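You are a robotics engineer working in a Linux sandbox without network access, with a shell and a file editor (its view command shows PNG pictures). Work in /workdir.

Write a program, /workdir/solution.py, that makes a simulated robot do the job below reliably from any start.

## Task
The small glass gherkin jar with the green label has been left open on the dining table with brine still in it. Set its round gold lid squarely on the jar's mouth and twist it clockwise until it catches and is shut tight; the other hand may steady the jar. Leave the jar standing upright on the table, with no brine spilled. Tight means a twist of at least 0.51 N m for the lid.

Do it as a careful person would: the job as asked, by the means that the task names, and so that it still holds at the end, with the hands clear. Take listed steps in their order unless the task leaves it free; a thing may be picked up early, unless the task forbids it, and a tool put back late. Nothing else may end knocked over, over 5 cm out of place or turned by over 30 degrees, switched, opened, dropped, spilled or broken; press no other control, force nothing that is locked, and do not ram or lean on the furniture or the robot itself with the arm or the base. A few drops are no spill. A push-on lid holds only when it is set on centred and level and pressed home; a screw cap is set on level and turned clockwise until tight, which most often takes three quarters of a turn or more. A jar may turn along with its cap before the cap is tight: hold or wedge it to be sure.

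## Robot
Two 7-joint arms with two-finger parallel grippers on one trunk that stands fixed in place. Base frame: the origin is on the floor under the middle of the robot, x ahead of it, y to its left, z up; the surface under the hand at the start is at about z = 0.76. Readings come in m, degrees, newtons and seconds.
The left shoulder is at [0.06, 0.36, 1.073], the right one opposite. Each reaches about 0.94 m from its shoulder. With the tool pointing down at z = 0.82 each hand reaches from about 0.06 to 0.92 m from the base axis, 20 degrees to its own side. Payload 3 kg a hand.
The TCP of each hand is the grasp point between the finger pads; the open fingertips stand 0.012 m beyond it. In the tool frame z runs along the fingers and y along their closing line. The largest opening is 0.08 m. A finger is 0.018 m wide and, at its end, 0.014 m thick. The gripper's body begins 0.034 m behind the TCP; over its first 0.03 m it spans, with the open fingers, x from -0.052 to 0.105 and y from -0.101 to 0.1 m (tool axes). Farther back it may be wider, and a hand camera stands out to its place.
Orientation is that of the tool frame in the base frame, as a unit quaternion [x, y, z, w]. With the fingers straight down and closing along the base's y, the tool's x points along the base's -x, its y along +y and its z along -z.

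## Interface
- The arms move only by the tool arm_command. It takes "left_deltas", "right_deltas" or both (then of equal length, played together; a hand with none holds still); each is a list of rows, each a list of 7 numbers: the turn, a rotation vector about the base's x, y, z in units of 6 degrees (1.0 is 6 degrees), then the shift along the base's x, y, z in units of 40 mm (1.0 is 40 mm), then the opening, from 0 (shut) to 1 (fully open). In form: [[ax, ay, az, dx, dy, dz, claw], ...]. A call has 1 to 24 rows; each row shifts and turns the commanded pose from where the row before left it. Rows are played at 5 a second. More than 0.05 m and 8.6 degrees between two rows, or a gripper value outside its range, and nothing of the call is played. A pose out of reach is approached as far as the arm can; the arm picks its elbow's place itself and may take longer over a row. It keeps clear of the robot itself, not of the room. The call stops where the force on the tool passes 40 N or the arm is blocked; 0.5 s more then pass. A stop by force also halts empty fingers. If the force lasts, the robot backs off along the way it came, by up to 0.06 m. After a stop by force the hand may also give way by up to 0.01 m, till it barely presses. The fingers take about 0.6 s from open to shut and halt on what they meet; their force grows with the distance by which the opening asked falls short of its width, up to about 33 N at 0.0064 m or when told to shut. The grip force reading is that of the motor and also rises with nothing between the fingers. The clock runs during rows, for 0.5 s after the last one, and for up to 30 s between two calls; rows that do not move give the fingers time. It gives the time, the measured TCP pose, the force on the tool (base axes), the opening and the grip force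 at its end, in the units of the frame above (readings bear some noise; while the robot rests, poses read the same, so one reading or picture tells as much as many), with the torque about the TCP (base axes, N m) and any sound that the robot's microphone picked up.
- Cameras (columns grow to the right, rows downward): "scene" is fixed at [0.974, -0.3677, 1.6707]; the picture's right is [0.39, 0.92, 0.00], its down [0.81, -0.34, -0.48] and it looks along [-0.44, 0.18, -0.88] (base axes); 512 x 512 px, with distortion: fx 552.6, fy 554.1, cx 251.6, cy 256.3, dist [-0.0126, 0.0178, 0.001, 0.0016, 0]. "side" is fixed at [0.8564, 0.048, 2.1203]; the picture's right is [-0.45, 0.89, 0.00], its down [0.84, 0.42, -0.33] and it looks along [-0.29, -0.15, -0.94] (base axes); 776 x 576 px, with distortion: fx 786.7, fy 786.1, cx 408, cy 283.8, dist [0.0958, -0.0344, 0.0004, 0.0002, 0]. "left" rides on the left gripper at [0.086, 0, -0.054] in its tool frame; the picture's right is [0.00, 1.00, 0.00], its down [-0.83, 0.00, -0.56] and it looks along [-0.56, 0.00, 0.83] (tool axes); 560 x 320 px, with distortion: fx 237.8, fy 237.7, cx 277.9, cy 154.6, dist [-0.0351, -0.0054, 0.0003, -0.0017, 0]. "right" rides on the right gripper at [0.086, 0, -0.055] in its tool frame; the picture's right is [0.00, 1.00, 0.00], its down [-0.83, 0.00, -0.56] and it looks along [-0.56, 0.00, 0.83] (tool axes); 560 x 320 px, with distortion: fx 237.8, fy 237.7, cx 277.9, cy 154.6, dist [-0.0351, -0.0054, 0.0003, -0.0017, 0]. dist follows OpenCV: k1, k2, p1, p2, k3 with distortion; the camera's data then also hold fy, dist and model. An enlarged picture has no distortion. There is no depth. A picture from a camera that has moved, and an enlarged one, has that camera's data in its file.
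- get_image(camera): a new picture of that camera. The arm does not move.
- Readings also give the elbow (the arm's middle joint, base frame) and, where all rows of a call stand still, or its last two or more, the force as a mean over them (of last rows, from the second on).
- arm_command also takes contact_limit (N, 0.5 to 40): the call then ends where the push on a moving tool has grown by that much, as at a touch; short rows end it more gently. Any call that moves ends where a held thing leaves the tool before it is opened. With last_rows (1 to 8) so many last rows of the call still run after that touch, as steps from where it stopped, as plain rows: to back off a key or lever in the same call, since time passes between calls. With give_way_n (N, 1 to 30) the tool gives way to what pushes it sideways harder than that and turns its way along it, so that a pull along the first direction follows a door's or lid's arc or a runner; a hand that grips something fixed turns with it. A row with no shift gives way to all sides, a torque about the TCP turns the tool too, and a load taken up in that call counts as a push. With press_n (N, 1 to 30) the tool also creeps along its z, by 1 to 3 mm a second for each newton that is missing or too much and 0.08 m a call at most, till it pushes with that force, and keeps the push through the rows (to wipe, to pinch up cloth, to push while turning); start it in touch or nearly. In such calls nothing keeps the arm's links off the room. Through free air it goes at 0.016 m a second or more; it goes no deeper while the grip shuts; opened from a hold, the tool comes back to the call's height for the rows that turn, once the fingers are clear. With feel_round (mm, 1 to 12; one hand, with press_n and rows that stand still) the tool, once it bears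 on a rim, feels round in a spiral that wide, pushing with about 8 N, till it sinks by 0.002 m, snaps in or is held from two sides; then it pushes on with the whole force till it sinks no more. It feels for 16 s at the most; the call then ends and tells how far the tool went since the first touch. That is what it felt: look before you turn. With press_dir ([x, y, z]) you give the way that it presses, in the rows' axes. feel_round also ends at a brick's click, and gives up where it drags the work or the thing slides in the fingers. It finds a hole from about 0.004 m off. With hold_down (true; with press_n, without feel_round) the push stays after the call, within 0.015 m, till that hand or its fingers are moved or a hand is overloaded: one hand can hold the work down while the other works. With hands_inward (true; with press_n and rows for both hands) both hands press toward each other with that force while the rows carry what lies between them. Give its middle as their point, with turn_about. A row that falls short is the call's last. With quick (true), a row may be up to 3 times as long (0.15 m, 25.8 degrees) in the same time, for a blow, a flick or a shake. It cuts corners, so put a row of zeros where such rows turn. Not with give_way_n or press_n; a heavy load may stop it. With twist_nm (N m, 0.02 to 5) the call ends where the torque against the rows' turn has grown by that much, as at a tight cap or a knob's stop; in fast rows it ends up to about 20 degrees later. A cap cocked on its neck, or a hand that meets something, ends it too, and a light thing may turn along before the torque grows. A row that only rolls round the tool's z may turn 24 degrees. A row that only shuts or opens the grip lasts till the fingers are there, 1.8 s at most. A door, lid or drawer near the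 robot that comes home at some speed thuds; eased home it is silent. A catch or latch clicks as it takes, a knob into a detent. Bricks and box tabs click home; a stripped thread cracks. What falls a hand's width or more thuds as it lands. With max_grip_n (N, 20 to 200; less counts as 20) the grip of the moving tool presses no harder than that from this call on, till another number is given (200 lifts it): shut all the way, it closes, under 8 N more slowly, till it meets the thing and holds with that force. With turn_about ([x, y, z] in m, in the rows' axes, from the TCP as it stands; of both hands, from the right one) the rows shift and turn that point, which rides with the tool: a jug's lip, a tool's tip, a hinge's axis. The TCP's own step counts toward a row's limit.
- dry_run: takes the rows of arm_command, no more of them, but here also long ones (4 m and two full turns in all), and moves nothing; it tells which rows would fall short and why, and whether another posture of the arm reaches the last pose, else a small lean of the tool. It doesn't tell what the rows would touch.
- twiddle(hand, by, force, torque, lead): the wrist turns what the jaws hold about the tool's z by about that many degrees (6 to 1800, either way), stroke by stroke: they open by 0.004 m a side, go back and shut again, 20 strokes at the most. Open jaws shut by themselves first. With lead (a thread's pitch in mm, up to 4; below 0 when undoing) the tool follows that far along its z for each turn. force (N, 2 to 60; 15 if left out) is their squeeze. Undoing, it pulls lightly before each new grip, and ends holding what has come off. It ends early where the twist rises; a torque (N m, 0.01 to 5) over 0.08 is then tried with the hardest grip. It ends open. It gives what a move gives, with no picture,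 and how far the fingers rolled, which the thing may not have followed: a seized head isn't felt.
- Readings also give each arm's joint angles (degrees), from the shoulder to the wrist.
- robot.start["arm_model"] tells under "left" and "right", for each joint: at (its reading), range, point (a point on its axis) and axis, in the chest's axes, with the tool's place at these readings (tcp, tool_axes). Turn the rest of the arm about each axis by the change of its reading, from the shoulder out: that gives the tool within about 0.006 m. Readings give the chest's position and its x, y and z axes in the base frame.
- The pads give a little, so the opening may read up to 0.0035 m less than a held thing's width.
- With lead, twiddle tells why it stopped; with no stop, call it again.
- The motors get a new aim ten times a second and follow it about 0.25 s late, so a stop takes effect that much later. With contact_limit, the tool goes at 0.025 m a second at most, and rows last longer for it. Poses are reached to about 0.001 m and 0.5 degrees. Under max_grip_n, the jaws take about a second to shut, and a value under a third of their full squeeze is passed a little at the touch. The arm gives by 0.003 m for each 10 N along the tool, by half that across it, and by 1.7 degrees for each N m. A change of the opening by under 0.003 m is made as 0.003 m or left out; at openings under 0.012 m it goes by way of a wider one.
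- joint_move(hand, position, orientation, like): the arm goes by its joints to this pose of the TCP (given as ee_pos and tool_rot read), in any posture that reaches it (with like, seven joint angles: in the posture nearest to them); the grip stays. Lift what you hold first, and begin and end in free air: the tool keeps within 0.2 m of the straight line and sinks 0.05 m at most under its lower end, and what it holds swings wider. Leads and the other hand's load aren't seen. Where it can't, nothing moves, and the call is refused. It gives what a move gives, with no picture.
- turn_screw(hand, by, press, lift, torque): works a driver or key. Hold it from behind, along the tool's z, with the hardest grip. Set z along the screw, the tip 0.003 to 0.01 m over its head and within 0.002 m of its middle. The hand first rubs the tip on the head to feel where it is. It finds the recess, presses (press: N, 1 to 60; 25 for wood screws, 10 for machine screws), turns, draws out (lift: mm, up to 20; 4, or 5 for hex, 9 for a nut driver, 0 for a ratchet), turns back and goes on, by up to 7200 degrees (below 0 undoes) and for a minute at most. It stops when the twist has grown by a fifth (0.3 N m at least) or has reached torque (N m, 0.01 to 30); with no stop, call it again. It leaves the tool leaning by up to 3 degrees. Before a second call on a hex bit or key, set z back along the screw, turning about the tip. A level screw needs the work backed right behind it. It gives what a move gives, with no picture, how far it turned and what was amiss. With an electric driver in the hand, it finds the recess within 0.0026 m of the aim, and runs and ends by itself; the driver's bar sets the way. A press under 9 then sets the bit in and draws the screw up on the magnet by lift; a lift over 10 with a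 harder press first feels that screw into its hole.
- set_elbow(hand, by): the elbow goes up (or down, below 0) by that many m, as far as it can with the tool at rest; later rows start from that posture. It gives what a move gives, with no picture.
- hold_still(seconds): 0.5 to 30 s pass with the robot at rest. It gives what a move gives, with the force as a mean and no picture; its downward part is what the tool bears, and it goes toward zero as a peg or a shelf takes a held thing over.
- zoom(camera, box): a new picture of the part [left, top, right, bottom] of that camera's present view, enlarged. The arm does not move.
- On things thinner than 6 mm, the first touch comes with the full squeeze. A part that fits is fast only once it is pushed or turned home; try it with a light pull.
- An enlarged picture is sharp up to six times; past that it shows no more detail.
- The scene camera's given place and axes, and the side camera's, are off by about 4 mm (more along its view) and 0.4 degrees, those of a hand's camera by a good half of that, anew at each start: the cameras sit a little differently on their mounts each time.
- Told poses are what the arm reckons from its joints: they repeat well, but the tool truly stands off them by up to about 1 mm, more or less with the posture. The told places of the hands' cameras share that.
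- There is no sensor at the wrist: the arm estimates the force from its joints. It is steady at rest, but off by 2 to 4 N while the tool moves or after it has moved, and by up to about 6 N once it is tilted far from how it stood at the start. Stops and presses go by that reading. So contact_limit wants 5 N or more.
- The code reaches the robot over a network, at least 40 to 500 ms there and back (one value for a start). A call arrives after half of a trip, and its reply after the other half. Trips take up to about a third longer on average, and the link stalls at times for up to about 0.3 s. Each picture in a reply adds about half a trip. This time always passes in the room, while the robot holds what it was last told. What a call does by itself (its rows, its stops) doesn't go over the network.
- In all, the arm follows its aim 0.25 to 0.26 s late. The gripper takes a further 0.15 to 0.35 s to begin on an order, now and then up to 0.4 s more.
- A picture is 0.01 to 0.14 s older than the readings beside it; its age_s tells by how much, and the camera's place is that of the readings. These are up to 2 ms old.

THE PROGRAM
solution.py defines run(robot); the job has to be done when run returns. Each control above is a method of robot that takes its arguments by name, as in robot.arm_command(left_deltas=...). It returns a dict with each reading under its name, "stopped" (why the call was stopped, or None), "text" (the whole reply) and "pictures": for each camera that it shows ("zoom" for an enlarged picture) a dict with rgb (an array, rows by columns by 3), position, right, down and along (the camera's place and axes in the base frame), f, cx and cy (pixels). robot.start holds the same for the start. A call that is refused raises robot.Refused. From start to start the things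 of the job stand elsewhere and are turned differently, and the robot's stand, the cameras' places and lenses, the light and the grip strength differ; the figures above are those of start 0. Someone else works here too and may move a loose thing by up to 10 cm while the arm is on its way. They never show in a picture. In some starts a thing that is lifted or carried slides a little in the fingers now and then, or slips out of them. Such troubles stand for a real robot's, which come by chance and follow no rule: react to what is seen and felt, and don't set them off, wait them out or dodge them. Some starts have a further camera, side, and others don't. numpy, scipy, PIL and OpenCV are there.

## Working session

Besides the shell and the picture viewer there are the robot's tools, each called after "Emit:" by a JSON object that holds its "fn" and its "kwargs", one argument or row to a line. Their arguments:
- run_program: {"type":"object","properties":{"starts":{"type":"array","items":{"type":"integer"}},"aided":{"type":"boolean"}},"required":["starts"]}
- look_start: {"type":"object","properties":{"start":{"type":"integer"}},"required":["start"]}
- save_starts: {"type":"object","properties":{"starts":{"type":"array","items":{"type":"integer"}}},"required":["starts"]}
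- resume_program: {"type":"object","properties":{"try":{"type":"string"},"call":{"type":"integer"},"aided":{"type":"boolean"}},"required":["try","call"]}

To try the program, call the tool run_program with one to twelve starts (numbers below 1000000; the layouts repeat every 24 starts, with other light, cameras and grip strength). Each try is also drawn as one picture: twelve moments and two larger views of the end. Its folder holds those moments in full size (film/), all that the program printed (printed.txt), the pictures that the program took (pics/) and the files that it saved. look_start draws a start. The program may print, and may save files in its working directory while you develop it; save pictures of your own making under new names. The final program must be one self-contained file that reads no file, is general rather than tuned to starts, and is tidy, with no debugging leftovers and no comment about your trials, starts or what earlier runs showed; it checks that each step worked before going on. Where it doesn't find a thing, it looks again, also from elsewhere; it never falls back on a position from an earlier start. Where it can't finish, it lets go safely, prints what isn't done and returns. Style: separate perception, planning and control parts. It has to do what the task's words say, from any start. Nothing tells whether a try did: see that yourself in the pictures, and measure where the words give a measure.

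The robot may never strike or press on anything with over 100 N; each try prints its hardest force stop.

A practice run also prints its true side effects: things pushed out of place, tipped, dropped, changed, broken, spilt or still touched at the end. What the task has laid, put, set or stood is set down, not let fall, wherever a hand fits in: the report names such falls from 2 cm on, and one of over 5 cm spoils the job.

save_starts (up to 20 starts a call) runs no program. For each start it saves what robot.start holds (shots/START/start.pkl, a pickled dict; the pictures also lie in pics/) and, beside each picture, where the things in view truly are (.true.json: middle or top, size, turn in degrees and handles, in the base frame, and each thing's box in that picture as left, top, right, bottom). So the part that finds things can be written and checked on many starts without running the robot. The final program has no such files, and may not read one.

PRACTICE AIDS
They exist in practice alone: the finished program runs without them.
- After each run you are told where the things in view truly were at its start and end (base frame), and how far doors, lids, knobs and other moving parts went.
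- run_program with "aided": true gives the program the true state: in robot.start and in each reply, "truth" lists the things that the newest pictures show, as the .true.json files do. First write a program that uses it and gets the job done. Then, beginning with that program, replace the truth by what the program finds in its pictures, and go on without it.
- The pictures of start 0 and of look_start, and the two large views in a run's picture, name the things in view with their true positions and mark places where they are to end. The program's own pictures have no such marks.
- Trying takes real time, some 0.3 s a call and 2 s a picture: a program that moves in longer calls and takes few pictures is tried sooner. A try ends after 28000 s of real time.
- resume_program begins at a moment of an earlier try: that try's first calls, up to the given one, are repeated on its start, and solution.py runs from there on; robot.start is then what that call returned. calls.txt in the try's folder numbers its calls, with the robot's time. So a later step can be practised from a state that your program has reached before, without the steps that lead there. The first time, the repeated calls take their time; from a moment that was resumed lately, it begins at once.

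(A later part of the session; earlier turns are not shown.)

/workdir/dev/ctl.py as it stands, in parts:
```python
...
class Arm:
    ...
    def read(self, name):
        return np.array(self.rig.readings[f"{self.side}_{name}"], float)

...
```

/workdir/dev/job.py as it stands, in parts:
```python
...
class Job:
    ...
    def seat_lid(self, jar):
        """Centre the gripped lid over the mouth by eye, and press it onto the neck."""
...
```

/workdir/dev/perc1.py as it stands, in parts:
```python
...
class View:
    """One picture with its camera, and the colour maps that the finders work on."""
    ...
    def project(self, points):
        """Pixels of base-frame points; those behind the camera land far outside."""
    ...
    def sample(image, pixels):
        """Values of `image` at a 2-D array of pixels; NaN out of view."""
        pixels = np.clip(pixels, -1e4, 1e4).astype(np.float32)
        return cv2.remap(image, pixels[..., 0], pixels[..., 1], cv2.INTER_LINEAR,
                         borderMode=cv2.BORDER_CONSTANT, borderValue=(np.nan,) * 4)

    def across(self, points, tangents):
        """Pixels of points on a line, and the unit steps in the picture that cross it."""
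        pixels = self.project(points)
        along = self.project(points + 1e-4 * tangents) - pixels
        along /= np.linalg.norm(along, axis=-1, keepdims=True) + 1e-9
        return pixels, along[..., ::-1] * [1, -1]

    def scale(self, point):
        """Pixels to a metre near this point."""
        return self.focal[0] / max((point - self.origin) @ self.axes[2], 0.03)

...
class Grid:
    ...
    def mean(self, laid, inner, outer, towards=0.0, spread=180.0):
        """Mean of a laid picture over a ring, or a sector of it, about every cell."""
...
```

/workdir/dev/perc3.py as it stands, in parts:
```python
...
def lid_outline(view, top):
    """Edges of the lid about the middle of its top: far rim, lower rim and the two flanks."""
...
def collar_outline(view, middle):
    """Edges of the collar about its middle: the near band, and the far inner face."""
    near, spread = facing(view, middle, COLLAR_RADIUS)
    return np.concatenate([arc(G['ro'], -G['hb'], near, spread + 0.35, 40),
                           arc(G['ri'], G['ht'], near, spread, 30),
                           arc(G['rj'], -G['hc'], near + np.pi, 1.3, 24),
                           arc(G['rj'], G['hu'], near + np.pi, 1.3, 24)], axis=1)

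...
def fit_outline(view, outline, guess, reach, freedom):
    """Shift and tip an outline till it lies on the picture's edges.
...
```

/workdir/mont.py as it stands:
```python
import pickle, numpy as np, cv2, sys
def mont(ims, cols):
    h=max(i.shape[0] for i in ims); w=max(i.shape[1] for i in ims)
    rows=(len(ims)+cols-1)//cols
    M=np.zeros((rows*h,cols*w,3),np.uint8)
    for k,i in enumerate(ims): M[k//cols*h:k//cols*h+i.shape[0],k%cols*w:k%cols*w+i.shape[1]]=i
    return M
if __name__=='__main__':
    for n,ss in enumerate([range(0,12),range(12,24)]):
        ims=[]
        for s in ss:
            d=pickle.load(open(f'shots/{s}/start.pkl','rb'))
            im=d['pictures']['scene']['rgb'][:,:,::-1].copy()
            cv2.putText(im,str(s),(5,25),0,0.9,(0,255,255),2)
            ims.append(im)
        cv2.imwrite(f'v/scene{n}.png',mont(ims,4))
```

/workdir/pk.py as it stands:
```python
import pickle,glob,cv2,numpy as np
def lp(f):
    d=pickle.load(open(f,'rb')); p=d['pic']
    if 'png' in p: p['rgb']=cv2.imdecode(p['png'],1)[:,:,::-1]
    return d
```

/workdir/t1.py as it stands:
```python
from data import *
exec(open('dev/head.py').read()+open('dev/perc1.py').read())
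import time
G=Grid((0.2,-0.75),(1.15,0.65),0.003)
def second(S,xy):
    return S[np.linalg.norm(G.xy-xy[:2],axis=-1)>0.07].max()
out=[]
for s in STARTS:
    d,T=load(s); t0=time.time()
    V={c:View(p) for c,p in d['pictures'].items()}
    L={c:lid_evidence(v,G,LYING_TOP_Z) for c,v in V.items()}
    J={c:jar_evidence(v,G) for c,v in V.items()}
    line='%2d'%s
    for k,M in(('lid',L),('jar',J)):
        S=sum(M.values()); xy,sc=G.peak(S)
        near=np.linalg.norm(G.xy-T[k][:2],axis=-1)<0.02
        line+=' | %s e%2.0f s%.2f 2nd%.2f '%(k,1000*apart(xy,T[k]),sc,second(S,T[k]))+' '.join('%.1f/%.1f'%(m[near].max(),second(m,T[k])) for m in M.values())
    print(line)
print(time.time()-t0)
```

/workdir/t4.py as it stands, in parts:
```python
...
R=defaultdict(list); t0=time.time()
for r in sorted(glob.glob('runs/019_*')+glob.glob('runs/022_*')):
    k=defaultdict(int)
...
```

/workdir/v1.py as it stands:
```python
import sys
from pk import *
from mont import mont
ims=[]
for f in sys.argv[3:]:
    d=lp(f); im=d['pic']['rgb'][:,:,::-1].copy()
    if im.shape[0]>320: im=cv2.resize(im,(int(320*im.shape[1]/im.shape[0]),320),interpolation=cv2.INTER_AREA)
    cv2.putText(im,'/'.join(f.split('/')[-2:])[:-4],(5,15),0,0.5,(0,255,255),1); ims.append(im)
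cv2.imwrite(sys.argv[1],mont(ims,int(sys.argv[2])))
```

```bash
cd /workdir && python3 v1.py v/a.png 3 runs/019_start3/p0{05,07,08,09,10,19,21,22,23,24,25,26,28,29,30,31,33,38}*.pkl && python3 t1.py
```

```text
 0 | lid e 7 s3.51 2nd0.56 1.0/0.3 0.8/0.2 1.0/0.3 0.9/0.3 | jar e12 s1.77 2nd0.78 0.5/0.3 0.9/0.3 0.0/0.2 0.6/0.3
 1 | lid e 2 s3.33 2nd0.66 1.0/0.3 0.8/0.3 0.9/0.3 1.0/0.3 | jar e 5 s2.40 2nd0.67 0.2/0.2 0.7/0.5 0.9/0.4 0.8/0.2
 2 | lid e 3 s3.72 2nd0.74 1.0/0.3 0.9/0.2 1.0/0.2 1.0/0.3 | jar e11 s1.90 2nd0.82 0.1/0.2 0.6/0.4 0.8/0.5 0.5/0.2
 3 | lid e 1 s3.36 2nd0.55 1.0/0.2 0.9/0.2 0.9/0.1 0.9/0.3 | jar e 8 s2.46 2nd0.44 0.2/0.2 1.0/0.2 1.0/0.3 0.5/0.2
 4 | lid e 2 s2.85 2nd0.40 1.0/0.3 0.4/0.2 1.0/0.2 0.9/0.2 | jar e 6 s2.05 2nd0.49 0.1/0.2 0.9/0.3 0.9/0.3 0.2/0.2
 5 | lid e 7 s3.72 2nd0.80 1.0/0.7 1.0/0.2 1.0/0.2 1.0/0.3 | jar e11 s2.56 2nd0.57 0.1/0.2 0.9/0.5 1.0/0.2 0.7/0.2
 6 | lid e 5 s3.47 2nd1.17 0.8/0.5 0.9/0.3 1.0/0.4 1.0/0.5 | jar e 3 s1.90 2nd0.43 0.1/0.2 0.8/0.2 1.0/0.2 0.1/0.2
 7 | lid e 3 s3.88 2nd0.76 1.0/0.2 1.0/0.3 1.0/0.2 1.0/0.2 | jar e 8 s2.10 2nd0.54 0.3/0.2 0.9/0.4 0.9/0.4 0.2/0.2
 8 | lid e 0 s3.04 2nd0.73 1.0/0.4 0.9/0.2 0.9/0.3 1.0/0.4 | jar e 7 s1.85 2nd0.65 0.4/0.2 0.8/0.4 0.8/0.6 0.2/0.2
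 9 | lid e 7 s3.70 2nd0.80 1.0/0.3 0.9/0.3 1.0/0.4 0.9/0.5 | jar e 4 s1.75 2nd0.73 0.1/0.2 0.7/0.5 0.9/0.7 0.1/0.2
10 | lid e 4 s3.63 2nd0.58 1.0/0.4 0.9/0.2 1.0/0.2 1.0/0.3 | jar e 5 s2.66 2nd0.55 0.1/0.2 1.0/0.2 0.9/0.2 0.7/0.2
11 | lid e 8 s3.86 2nd0.57 1.0/0.2 0.9/0.2 1.0/0.2 1.0/0.3 | jar e 6 s2.52 2nd0.53 0.2/0.2 1.0/0.2 0.9/0.5 0.7/0.2
12 | lid e 4 s3.74 2nd0.68 1.0/0.3 0.9/0.2 1.0/0.2 1.0/0.5 | jar e 8 s1.99 2nd0.64 0.1/0.2 1.0/0.2 0.8/0.6 0.2/0.2
13 | lid e 5 s3.79 2nd0.49 1.0/0.1 0.9/0.2 1.0/0.2 1.0/0.3 | jar e 6 s2.58 2nd0.48 0.3/0.2 1.0/0.2 0.9/0.4 0.6/0.2
14 | lid e 5 s3.52 2nd0.75 1.0/0.3 1.0/0.2 1.0/0.2 0.9/0.5 | jar e15 s1.93 2nd0.54 0.2/0.2 1.0/0.4 0.8/0.5 0.2/0.2
15 | lid e 3 s3.64 2nd1.02 1.0/0.6 0.8/0.2 0.9/0.2 1.0/0.5 | jar e 9 s2.00 2nd0.66 0.2/0.2 0.9/0.5 0.9/0.2 0.1/0.7
16 | lid e 2 s3.52 2nd0.78 1.0/0.4 0.9/0.3 1.0/0.2 0.9/0.6 | jar e 8 s1.94 2nd0.38 0.1/0.2 0.8/0.3 1.0/0.2 0.1/0.2
17 | lid e 5 s3.47 2nd0.66 1.0/0.2 0.9/0.2 1.0/0.1 1.0/0.6 | jar e 7 s2.11 2nd0.41 0.7/0.2 1.0/0.2 0.5/0.4 0.1/0.2
18 | lid e 2 s2.18 2nd0.52 0.9/0.5 0.9/0.2 1.0/0.2 | jar e 2 s1.88 2nd0.37 0.1/0.2 0.9/0.3 1.0/0.3
19 | lid e 5 s3.99 2nd0.64 1.0/0.3 1.0/0.2 1.0/0.2 1.0/0.3 | jar e14 s2.54 2nd1.10 0.2/0.2 0.9/0.6 0.9/0.8 0.9/0.3
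20 | lid e 1 s2.25 2nd0.78 0.9/0.4 1.0/0.2 0.4/0.2 0.1/0.7 | jar e26 s1.72 2nd0.91 0.1/0.2 0.9/0.3 0.8/0.8 0.1/0.2
21 | lid e 4 s2.75 2nd0.56 1.0/0.5 1.0/0.2 1.0/0.2 | jar e 6 s2.10 2nd0.45 0.2/0.2 1.0/0.2 1.0/0.5
22 | lid e 2 s1.92 2nd0.54 1.0/0.4 0.0/0.3 0.9/0.2 | jar e10 s1.34 2nd0.47 0.5/0.3 1.0/0.2 0.0/0.2
23 | lid e 5 s2.84 2nd0.65 1.0/0.4 1.0/0.3 1.0/0.5 | jar e30 s0.96 2nd0.58 0.5/0.2 0.2/0.2 0.5/0.5
24 | lid e 1 s1.91 2nd0.61 0.6/0.4 0.9/0.2 1.0/0.2 | jar e18 s1.83 2nd1.23 0.7/0.2 0.8/0.5 0.7/0.7
25 | lid e 3 s2.38 2nd0.46 1.0/0.3 0.4/0.3 1.0/0.2 0.7/0.3 | jar e15 s2.29 2nd0.78 0.5/0.2 0.9/0.5 0.9/0.6 0.1/0.2
26 | lid e 0 s3.68 2nd0.61 1.0/0.2 1.0/0.3 1.0/0.2 0.8/0.2 | jar e 8 s1.68 2nd0.82 0.2/0.2 0.5/0.6 0.9/0.8 0.2/0.2
27 | lid e 6 s1.85 2nd0.42 1.0/0.4 0.0/0.2 0.9/0.2 | jar e 2 s1.93 2nd0.32 0.1/0.2 1.0/0.2 0.9/0.3
28 | lid e 6 s3.99 2nd0.66 1.0/0.2 1.0/0.2 1.0/0.3 1.0/0.3 | jar e 9 s2.68 2nd0.60 0.2/0.2 1.0/0.2 1.0/0.5 0.6/0.2
29 | lid e 4 s3.44 2nd0.60 1.0/0.2 0.9/0.2 0.9/0.3 0.9/0.2 | jar e10 s2.29 2nd0.78 0.3/0.2 0.9/0.7 0.8/0.4 0.6/0.2
30 | lid e 5 s2.68 2nd0.37 0.9/0.3 0.9/0.2 0.9/0.2 | jar e14 s1.84 2nd0.46 0.1/0.2 0.8/0.3 1.0/0.2
31 | lid e 6 s2.84 2nd0.58 0.9/0.2 0.9/0.3 1.0/0.3 | jar e 6 s2.03 2nd0.72 0.2/0.2 1.0/0.5 0.9/0.7
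32 | lid e 7 s3.01 2nd0.75 1.0/0.4 0.7/0.3 1.0/0.3 0.9/0.3 | jar e 9 s2.30 2nd0.75 0.6/0.2 0.8/0.5 0.9/0.6 0.5/0.2
33 | lid e 0 s3.45 2nd0.85 1.0/0.3 1.0/0.2 1.0/0.3 1.0/0.2 | jar e 8 s1.80 2nd0.74 0.1/0.5 0.5/0.4 0.9/0.6 0.4/0.2
34 | lid e 4 s2.67 2nd0.38 1.0/0.4 0.9/0.2 1.0/0.1 | jar e 9 s1.94 2nd0.47 0.1/0.3 1.0/0.2 0.9/0.4
35 | lid e 4 s2.00 2nd0.62 1.0/0.6 0.3/0.2 1.0/0.1 | jar e 6 s1.79 2nd0.45 0.1/0.2 1.0/0.2 0.9/0.3
36 | lid e 7 s2.92 2nd0.81 1.0/0.3 0.1/0.3 1.0/0.2 1.0/0.3 | jar e 7 s2.58 2nd0.54 0.2/0.2 1.0/0.3 0.9/0.4 0.6/0.2
37 | lid e 5 s3.42 2nd0.43 1.0/0.2 0.8/0.1 1.0/0.2 0.9/0.3 | jar e 9 s2.55 2nd0.49 0.2/0.2 1.0/0.2 1.0/0.3 0.6/0.2
38 | lid e 4 s2.79 2nd0.50 1.0/0.2 0.0/0.3 1.0/0.2 1.0/0.4 | jar e11 s2.44 2nd0.61 0.5/0.2 0.9/0.6 0.9/0.3 0.4/0.2
39 | lid e 3 s3.49 2nd0.86 1.0/0.6 0.9/0.2 0.9/0.3 0.9/0.5 | jar e14 s1.96 2nd0.69 0.1/0.2 0.8/0.6 1.0/0.2 0.3/0.2
0.9523186683654785
```

View /workdir/v/a.png

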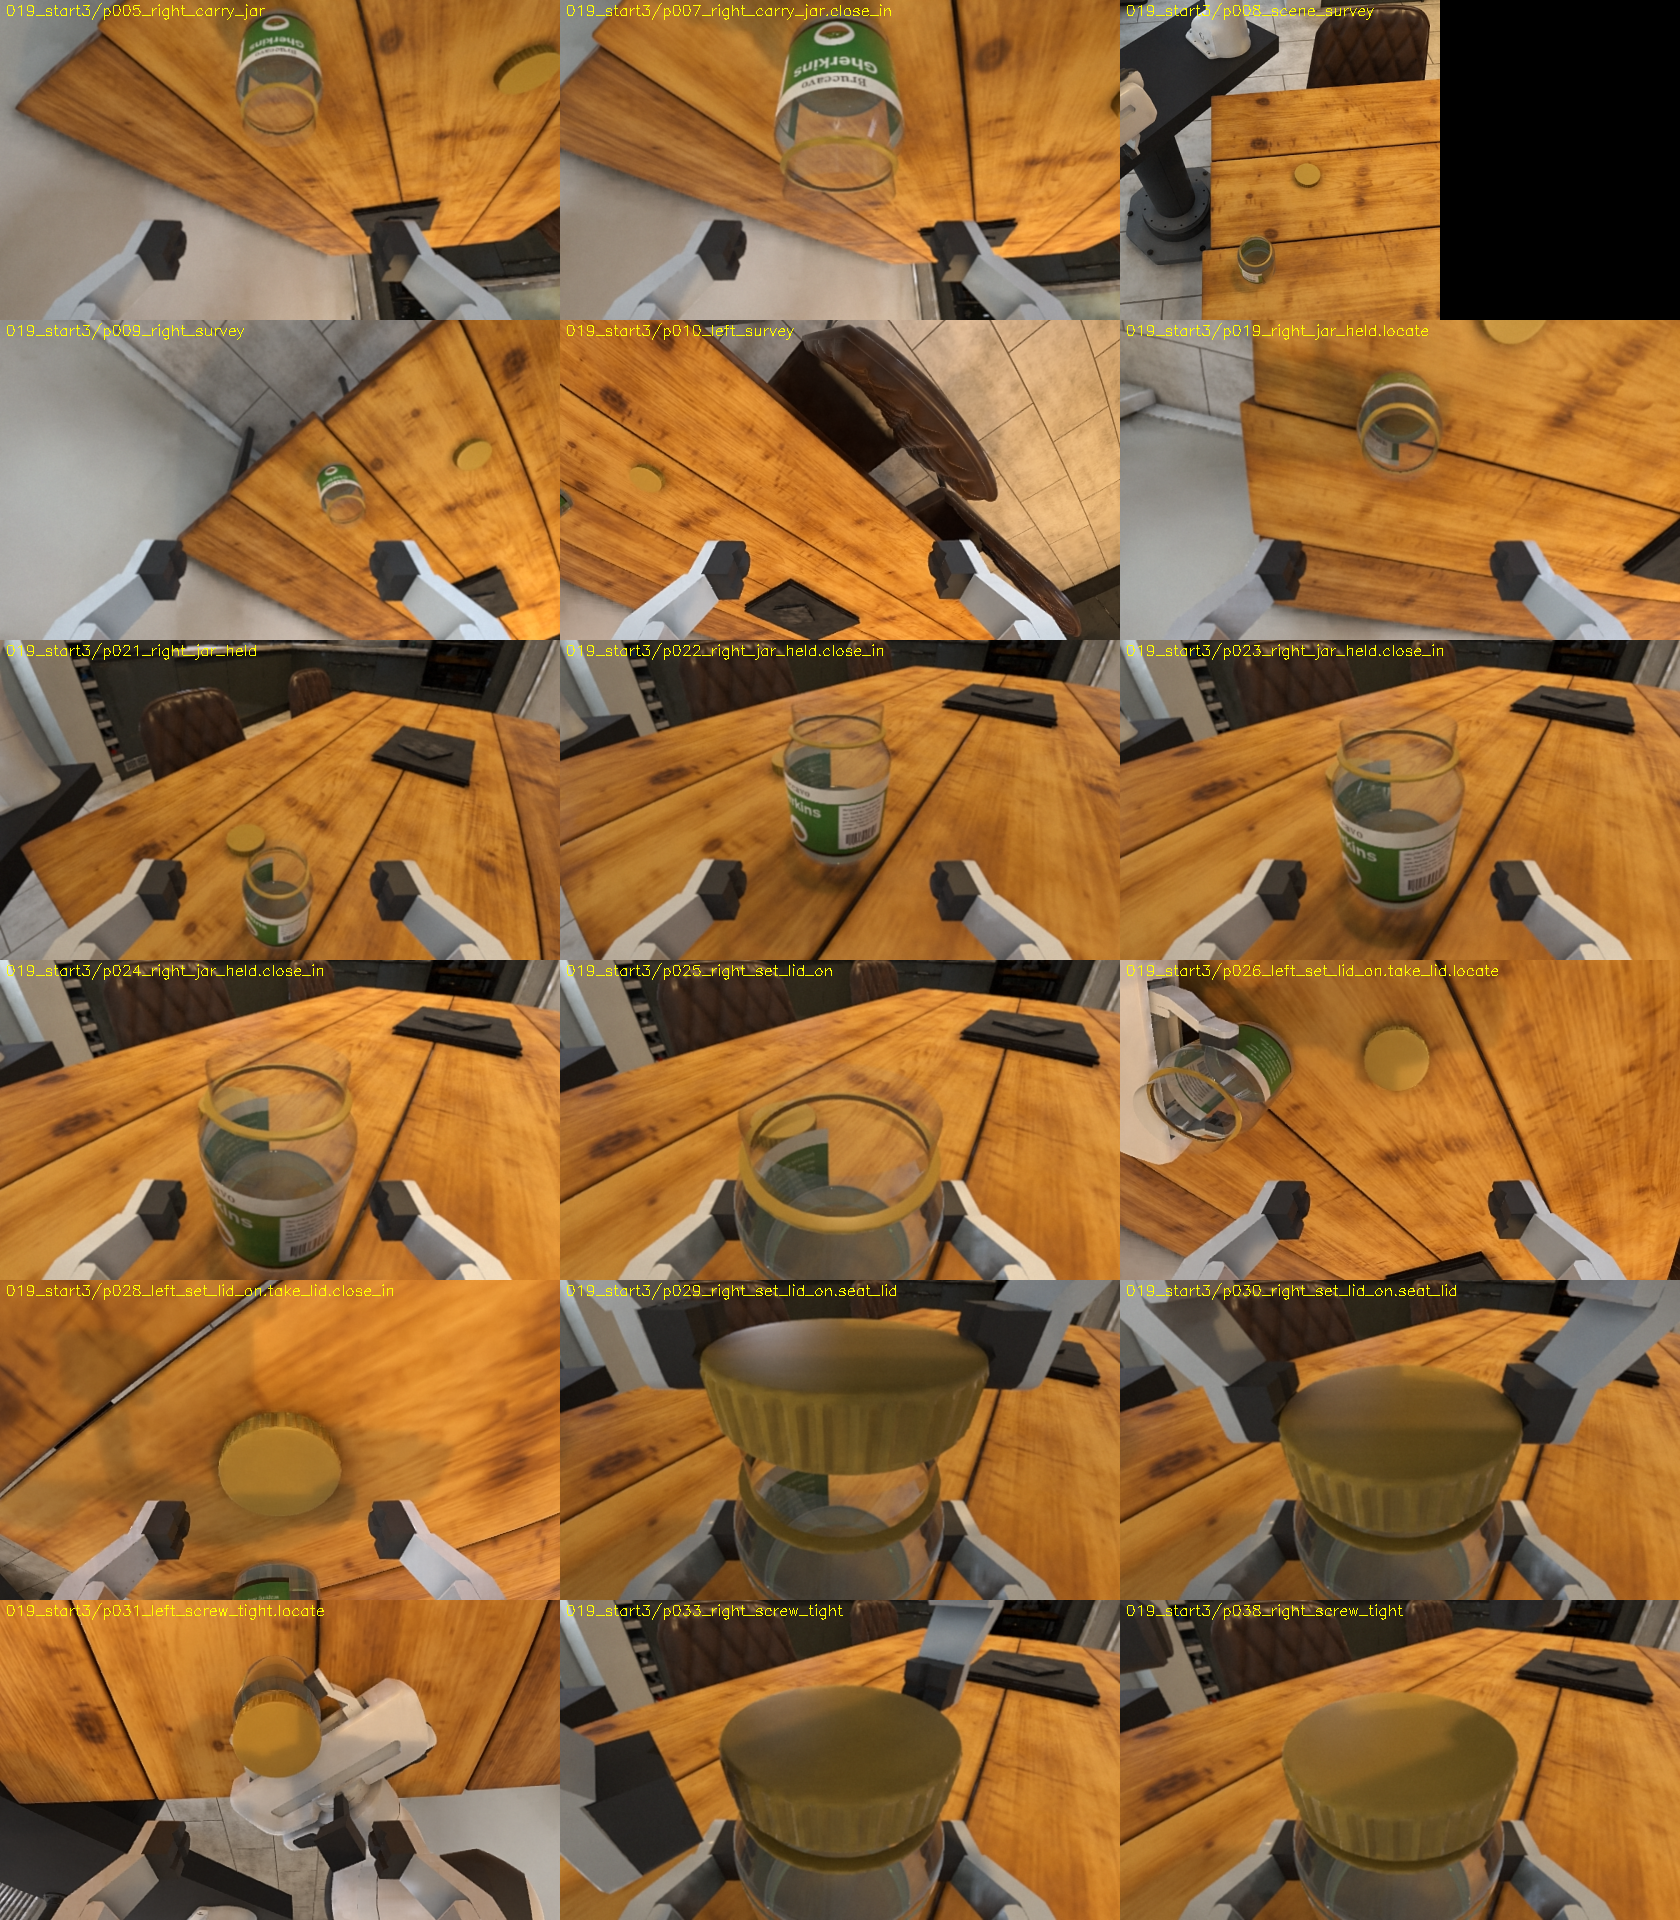

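```bash
cd /workdir && cat > t5.py <<'EOF'
import sys,time
from pk import *
from mont import mont
exec(''.join(open('dev/%s.py'%n).read() for n in ('head','perc1','perc2','perc3')))
np.set_printoptions(precision=2,suppress=True,linewidth=200)
def posed(outline,pose):
    pts=outline[0]; m=pts+pose[:3]; m[:,2]+=pts[:,:2]@pose[3:]/0.03; m[:,:2]-=pose[3:]*pts[:,2:]/0.03; return m
def draw(d,v,ptsets,c,r,size=560):
    c=v.project(c); k=size/2/r
    M=np.array([[1/k,0,c[0]-r],[0,1/k,c[1]-r]])
    im=cv2.warpAffine(d['pic']['rgb'][:,:,::-1].copy(),M,(size,size),flags=cv2.WARP_INVERSE_MAP|cv2.INTER_CUBIC)
    for pts,col in ptsets:
        for p in (v.project(pts)-c+r)*k: cv2.circle(im,(int(round(p[0])),int(round(p[1]))),1,col,-1)
    return im
if __name__=='__main__':
    ims=[]
    for f in sys.argv[1:]:
        d=lp(f); v=View(d['pic'])
        if 'seat' in f or 'screw' in f:
            P=np.array(d['truth']['lid']['centre'])+[0,0,0.007]; o=lid_outline(v,P)
        else:
            P=at(d['truth']['jar']['centre'],COLLAR_Z); o=collar_outline(v,P)
        pose,s=fit_outline(v,o,P,0.006,(1,1,1,1,1))
        print(f,(pose-np.r_[P,0,0])*1000,s,LAST)
        ims.append(draw(d,v,[(posed(o,pose),(255,0,0))],P-[0,0,0.004],0.042*v.scale(P)))
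    cv2.imwrite('v/a.png',mont(ims,3))
EOF
python3 t5.py runs/019_start3/p0{25,29,30,38}*.pkl runs/019_start7/p*right_set_lid_on.pkl runs/022_start18/p*right_set_lid_on.pkl
```

```text
runs/019_start3/p025_right_set_lid_on.pkl [ 0.07 -4.5   5.1   0.08 -0.75] 0.9152542372881356 0.8933777
runs/019_start3/p029_right_set_lid_on.seat_lid.pkl [ 0.6  -2.02  4.2  -0.08  0.  ] 1.0 1.0881801
runs/019_start3/p030_right_set_lid_on.seat_lid.pkl [ 0.   -2.17  3.9   0.3  -0.6 ] 0.9615384615384616 0.90478647
runs/019_start3/p038_right_screw_tight.pkl [ 0.   -2.92  2.62  0.08  1.43] 1.0 0.902207
runs/019_start7/p011_right_set_lid_on.pkl [-0.82 -3.98  4.73 -0.53 -0.9 ] 0.9491525423728814 0.9174838
runs/022_start18/p016_right_set_lid_on.pkl [-0.82  2.17 -1.65 -0.15 -1.35] 0.9152542372881356 0.9822469
```

View /workdir/v/a.png

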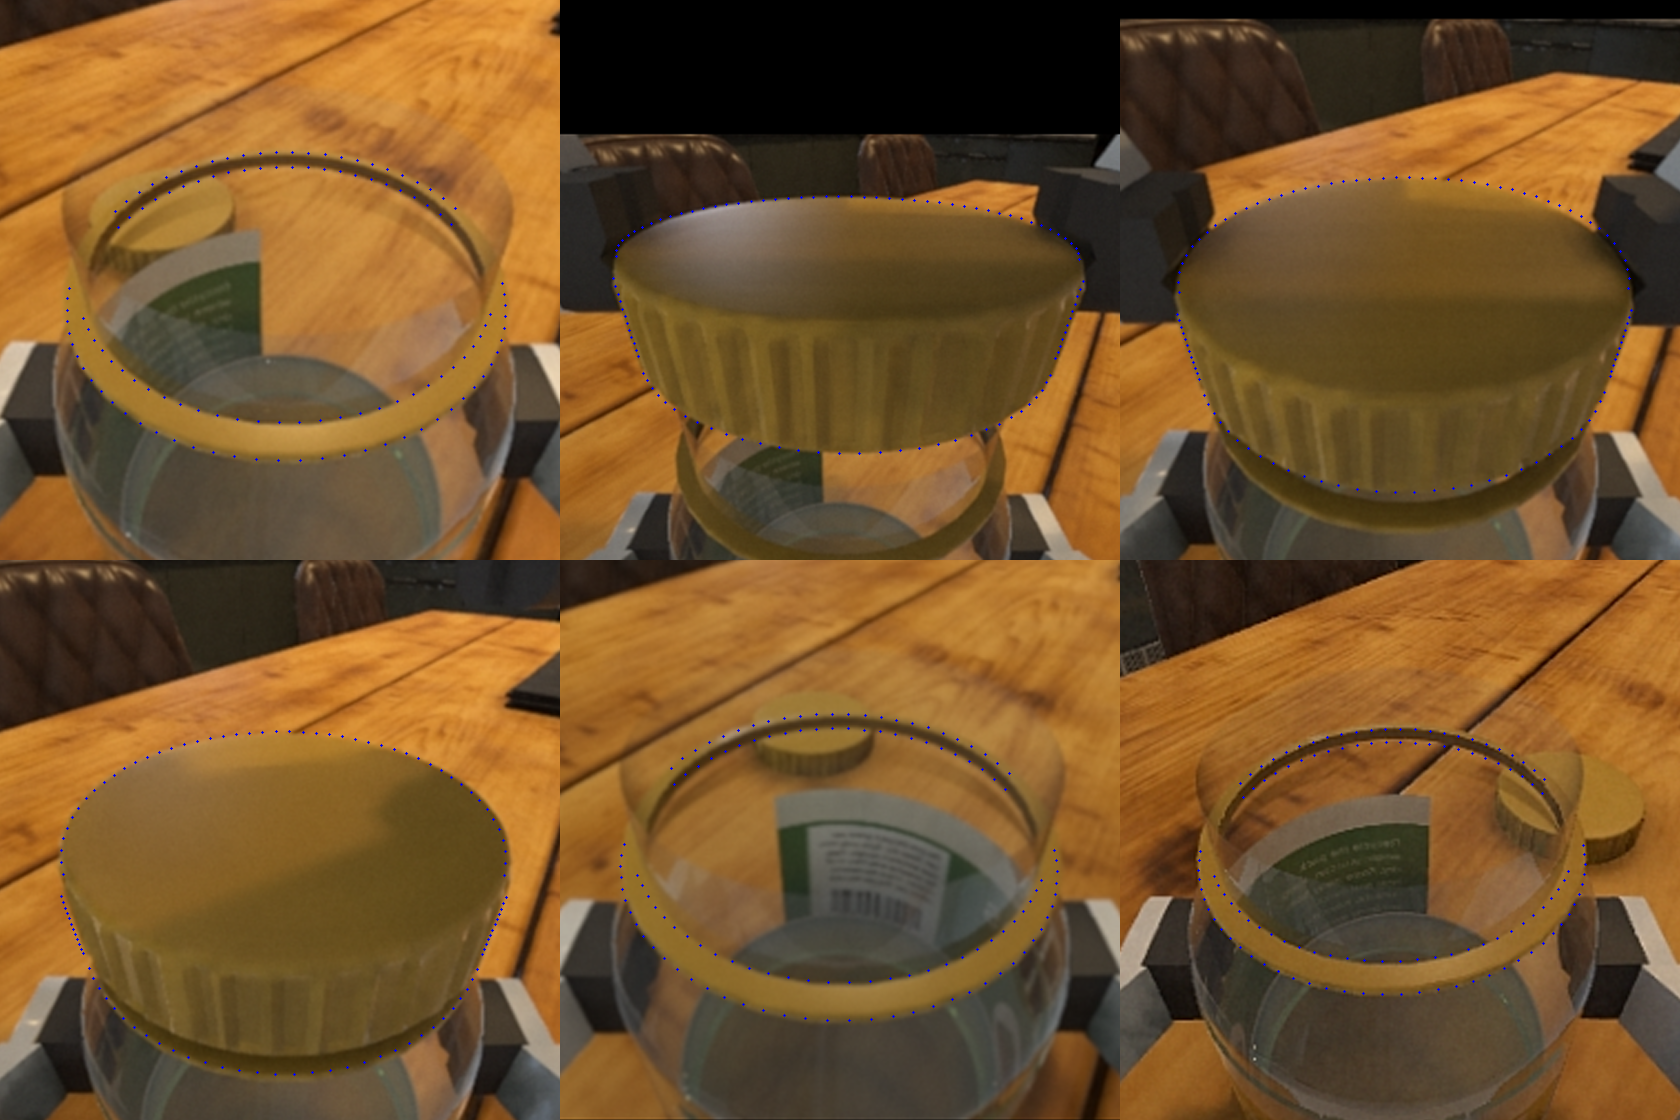

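```bash
cd /workdir && cat > t6.py <<'EOF'
from t5 import *
import t5
from scipy.optimize import least_squares
# edge-based calibration of outline geometry in the holder's view
def edges(v,o,pose,w=3.5):
    m=posed(o,pose); px,n=v.across(m,o[1]); ts=np.arange(-w,w+0.01,0.25)
    P=px[:,None]+ts[None,:,None]*n[:,None]
    c=np.nan_to_num(np.linalg.norm(v.sample(v.shades,P+1.0*n[:,None])-v.sample(v.shades,P-1.0*n[:,None]),axis=-1))
    i=c.argmax(1); ok=(c.max(1)>0.5)&(i>0)&(i<len(ts)-1)
    return P[np.arange(len(i)),i],n,ok
D=[]
for r in sorted(glob.glob('runs/019_*')+glob.glob('runs/022_*')):
    fs=sorted(glob.glob(r+'/p*right_set_lid_on.pkl'))[:1]+sorted(glob.glob(r+'/p*seat_lid.pkl'))
    it=[]
    for f in fs:
        d=lp(f); v=View(d['pic']); lid='seat' in f
        P=np.array(d['truth']['lid']['centre'])+[0,0,0.007] if lid else at(d['truth']['jar']['centre'],COLLAR_Z)
        if lid and (P[2]<0.88 or d['truth']['lid']['tilt']>0.8): continue
        if lid and d['truth']['jar']['tilt']>0.5: continue
        fn=lid_outline if lid else collar_outline
        pose,s=fit_outline(v,fn(v,P),P,0.006,(1,1,1,1,1))
        it.append([v,fn,P,pose,f])
    D.append(it)
keys=list(G); x0=np.array([G[k] for k in keys])
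cam=np.zeros((len(D),6))
for k,it in enumerate(D): cam[k,:3]=it[-1][3][:3]-it[-1][2]
def pose_of(c,P,v): 
    return np.r_[P+c[:3]+np.cross(c[3:],P-v.origin),-c[4]*0.03,c[3]*0.03]
for rnd in range(3):
    E=[[edges(v,fn(v,P),pose) for v,fn,P,pose,f in it] for it in D]
    def res(x):
        G.update(zip(keys,x[:len(keys)]/1000)); C=x[len(keys):].reshape(-1,6)/1000; out=[]
        for it,e,c in zip(D,E,C):
            for (v,fn,P,pose,f),(q,n,ok) in zip(it,e):
                o=fn(v,P)
                if o.shape[1]!=len(q): out.append(np.zeros(ok.sum())); continue
                out.append(np.sum((v.project(posed(o,pose_of(c,P,v)))-q)*n,1)[ok])
            out.append(c[:3]/0.002); out.append(c[3:]/0.005)
        out.append((x[:len(keys)]-x0*1000)/1.0)
        return np.concatenate(out)
    x=np.r_[[G[k]*1000 for k in keys],cam.ravel()*1000]
    r=least_squares(res,x,loss='soft_l1',f_scale=0.5,max_nfev=6)
    res(r.x); cam=r.x[len(keys):].reshape(-1,6)/1000
    print({k:round(float(G[k]),5) for k in keys},np.median(np.abs(r.fun)),cam.mean(0)*1000,cam.std(0)*1000,flush=True)
    for it,c in zip(D,cam):
        for e in it: e[3]=pose_of(c,e[2],e[0])
EOF
time python3 t6.py
```

```text
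{'bev': 0.00112, 'rb': -0.00045, 'h': 0.00051, 'rf': -7e-05, 'ro': 0.03002, 'ri': 0.02691, 'rj': 0.02695, 'hb': 0.00081, 'ht': 0.00072, 'hc': 0.00173, 'hu': 0.00068} 0.8166735259216262 [-0.23 -1.29  0.6  -0.01  0.01  0.  ] [1.24 2.92 2.62 0.05 0.03 0.01]
{'bev': 0.00069, 'rb': -0.00017, 'h': 0.00041, 'rf': 0.00026, 'ro': 0.03041, 'ri': 0.02685, 'rj': 0.02712, 'hb': 0.00095, 'ht': -0.00028, 'hc': 0.00171, 'hu': 0.00031} 0.6536436873593954 [-0.05 -0.55  0.09  0.31  0.05  0.01] [1.25 3.   2.62 0.94 0.71 0.06]
{'bev': -0.00022, 'rb': 0.00063, 'h': 0.00054, 'rf': 0.00101, 'ro': 0.03127, 'ri': 0.02743, 'rj': 0.02819, 'hb': 0.00162, 'ht': -0.00128, 'hc': 0.00298, 'hu': -0.00087} 0.6133812940659172 [ 0.2   0.72 -0.99  7.19 -0.62  0.03] [1.23 3.12 2.59 6.66 3.79 1.85]
real	0m46.381s
user	0m47.182s
sys	0m0.860s
```

```bash
cd /workdir && python3 -c "
from pk import *
for f in sorted(glob.glob('runs/019_start3/p0[23]*right*.pkl'))[5:]:
    d=lp(f); print(f[16:],d['truth']['jar']['centre'],d['truth']['jar']['tilt'],d['truth']['lid']['centre'],d['truth']['lid']['tilt'],d['read']['right_ee_pos'],d['read']['left_ee_pos'])
print(d['truth']); print({k:v for k,v in d['pic'].items() if k not in('rgb','png')})
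"
```

```text
p025_right_set_lid_on.pkl [0.602, -0.041, 0.814] 0 [0.573, 0.092, 0.767] 0 [0.6014, -0.0461, 0.8206] [0.3912, 0.469, 1.09]
p029_right_set_lid_on.seat_lid.pkl [0.602, -0.041, 0.814] 0 [0.602, -0.041, 0.883] 1 [0.6008, -0.0457, 0.8206] [0.6021, -0.0408, 0.8924]
p030_right_set_lid_on.seat_lid.pkl [0.602, -0.041, 0.814] 0 [0.602, -0.041, 0.868] 0 [0.601, -0.0459, 0.8205] [0.6017, -0.0411, 0.8765]
p033_right_screw_tight.pkl [0.602, -0.041, 0.814] 0 [0.602, -0.041, 0.868] 0 [0.601, -0.046, 0.8205] [0.6021, -0.0404, 0.877]
p034_right_screw_tight.pkl [0.602, -0.041, 0.814] 0 [0.602, -0.041, 0.867] 0 [0.6009, -0.046, 0.8205] [0.6012, -0.0405, 0.8765]
p035_right_screw_tight.pkl [0.602, -0.041, 0.814] 0 [0.602, -0.041, 0.866] 0 [0.6011, -0.046, 0.8206] [0.6015, -0.0409, 0.8752]
p036_right_screw_tight.pkl [0.602, -0.041, 0.814] 0 [0.602, -0.041, 0.865] 0 [0.6009, -0.0461, 0.8207] [0.602, -0.0405, 0.8747]
p037_right_screw_tight.pkl [0.602, -0.041, 0.814] 0 [0.602, -0.041, 0.865] 0 [0.6011, -0.046, 0.8207] [0.6016, -0.0413, 0.8739]
p038_right_screw_tight.pkl [0.602, -0.041, 0.814] 0 [0.602, -0.041, 0.865] 0 [0.6013, -0.046, 0.8207] [0.6016, -0.0412, 0.9077]
{'jar': {'name': 'finished gherkins jar', 'centre': [0.602, -0.041, 0.814], 'size': [0.072, 0.072, 0.108], 'yaw': -62.0, 'tilt': 0, 'foot_top_z': [0.76, 0.868]}, 'lid': {'name': 'lid', 'centre': [0.602, -0.041, 0.865], 'size': [0.061, 0.061, 0.014], 'yaw': 20.0, 'tilt': 0, 'foot_top_z': [0.857, 0.872]}}
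{'position': array([ 0.591 , -0.0993,  0.9059]), 'right': array([ 0.9821, -0.1886, -0.    ]), 'down': array([-0.1061, -0.5523, -0.827 ]), 'along': array([ 0.156 ,  0.8121, -0.5623]), 'f': 237.8, 'cx': 277.9, 'cy': 154.6, 'fy': 237.7, 'dist': array([-0.0351, -0.0054,  0.0003, -0.0017,  0.    ]), 'model': 'radial', 'age_s': 0.11}
```

```bash
cd /workdir && python3 - <<'EOF'
s=open('t6.py').read()
s=s[:s.index("keys=list(G)")]+'''
keys=list(G); x0=np.array([G[k] for k in keys])*1000
items=[(k,e) for k,it in enumerate(D) for e in it]; nk=len(keys); nc=len(D)*6
x=np.r_[x0,np.zeros(nc+5*len(items))]
for k,it in enumerate(D): x[nk+6*k:nk+6*k+3]=(it[-1][3][:3]-it[-1][2])*1000
def pose_of(x,j):
    k,(v,fn,P,_,f)=items[j]; c=x[nk+6*k:nk+6*k+6]/1000
    return np.r_[P+c[:3]+np.cross(c[3:],P-v.origin),-c[4]*0.03,c[3]*0.03]+x[nk+nc+5*j:nk+nc+5*j+5]/1000
for rnd in range(6):
    E=[edges(e[0],e[1](e[0],e[2]),e[3],3.5 if rnd<3 else 2.5) for k,e in items]
    def rj(x,j):
        G.update(zip(keys,x[:nk]/1000)); v,fn,P,_,f=items[j][1]; q,n,ok=E[j]
        return np.sum((v.project(posed(fn(v,P),pose_of(x,j)))-q)*n,1)[ok]
    sig=np.r_[np.full(nk,1.5),np.tile([2.5,2.5,2.5,5,5,5],len(D)),np.concatenate([[.4,.4,.4]+([.25,.25] if e[1] is lid_outline else [.05,.05]) for k,e in items])]
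    sig[keys.index('rf')]=0.02
    mu=np.r_[x0,np.zeros(len(x)-nk)]
    for it in range(4):
        H=np.diag(1/sig**2); g=(x-mu)/sig**2; R=[]
        for j,(k,e) in enumerate(items):
            idx=list(range(nk))+list(range(nk+6*k,nk+6*k+6))+list(range(nk+nc+5*j,nk+nc+5*j+5))
            r=rj(x,j); J=np.zeros((len(r),len(idx)))
            for a,i in enumerate(idx):
                y=x.copy(); y[i]+=0.01; J[:,a]=(rj(y,j)-r)/0.01
            w=1/(1+(r/0.5)**2)/0.8**2
            H[np.ix_(idx,idx)]+=J.T@(J*w[:,None]); g[idx]+=J.T@(w*r); R.append(r)
        x=x-np.linalg.solve(H,g)
    G.update(zip(keys,x[:nk]/1000)); cam=x[nk:nk+nc].reshape(-1,6); own=x[nk+nc:].reshape(-1,5)
    print({k:round(float(G[k]),5) for k in keys},np.median(np.abs(np.concatenate(R))),cam.mean(0),cam.std(0),own.std(0),flush=True)
    for j,(k,e) in enumerate(items): e[3]=pose_of(x,j)
ims=[]
for k,(v,fn,P,pose,f) in items[:12]:
    d=lp(f); ims.append(draw(d,v,[(posed(fn(v,P),pose),(255,0,0))],P-[0,0,0.004],0.042*v.scale(P),420))
cv2.imwrite('v/a.png',mont(ims,4))
'''
open('t6.py','w').write(s)
EOF
time python3 t6.py
```

```text
{'bev': 0.00088, 'rb': -0.00032, 'h': 0.00098, 'rf': 0.0, 'ro': 0.03016, 'ri': 0.02695, 'rj': 0.02735, 'hb': 0.00056, 'ht': 0.00079, 'hc': 0.00165, 'hu': 0.00051} 0.36566542474598407 [-0.14 -1.09 -0.13  3.5   0.74  0.  ] [1.21 2.9  2.44 3.46 3.11 0.35] [0.18 0.26 0.23 0.06 0.11]
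{'bev': 0.00067, 'rb': -0.00035, 'h': 0.00122, 'rf': 0.0, 'ro': 0.03022, 'ri': 0.02687, 'rj': 0.02726, 'hb': 0.00035, 'ht': 0.00071, 'hc': 0.00161, 'hu': 0.00051} 0.32342904511384607 [-0.18 -1.14 -0.32  4.44 -0.65  0.01] [1.2  2.94 2.46 2.92 2.16 0.35] [0.19 0.26 0.18 0.07 0.14]
{'bev': 0.00062, 'rb': -0.00035, 'h': 0.00127, 'rf': 0.0, 'ro': 0.03022, 'ri': 0.02687, 'rj': 0.02727, 'hb': 0.00034, 'ht': 0.0007, 'hc': 0.00163, 'hu': 0.00051} 0.29617482306682774 [-0.19 -1.14 -0.35  4.61 -0.89  0.01] [1.21 2.95 2.44 3.21 2.07 0.35] [0.18 0.26 0.19 0.07 0.15]
{'bev': 0.00062, 'rb': -0.00035, 'h': 0.00127, 'rf': 0.0, 'ro': 0.03022, 'ri': 0.02694, 'rj': 0.02727, 'hb': 0.00034, 'ht': 0.00083, 'hc': 0.00161, 'hu': 0.00051} 0.2732192547027906 [-0.19 -1.14 -0.37  4.67 -0.92  0.01] [1.2  2.94 2.44 3.21 2.15 0.35] [0.19 0.26 0.2  0.07 0.15]
{'bev': 0.00062, 'rb': -0.00035, 'h': 0.00127, 'rf': 0.0, 'ro': 0.03022, 'ri': 0.02694, 'rj': 0.02728, 'hb': 0.00033, 'ht': 0.00084, 'hc': 0.00162, 'hu': 0.00051} 0.2679823528338962 [-0.18 -1.14 -0.37  4.71 -0.85  0.01] [1.2  2.94 2.45 3.19 2.14 0.35] [0.19 0.26 0.19 0.07 0.15]
{'bev': 0.00061, 'rb': -0.00034, 'h': 0.00128, 'rf': 0.0, 'ro': 0.03023, 'ri': 0.02696, 'rj': 0.02728, 'hb': 0.00033, 'ht': 0.00088, 'hc': 0.00162, 'hu': 0.00051} 0.2655416681599548 [-0.18 -1.14 -0.37  4.69 -0.87  0.01] [1.2  2.94 2.45 3.17 2.14 0.35] [0.18 0.26 0.19 0.07 0.15]
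real	0m19.304s
user	0m17.705s
sys	0m0.769s
```

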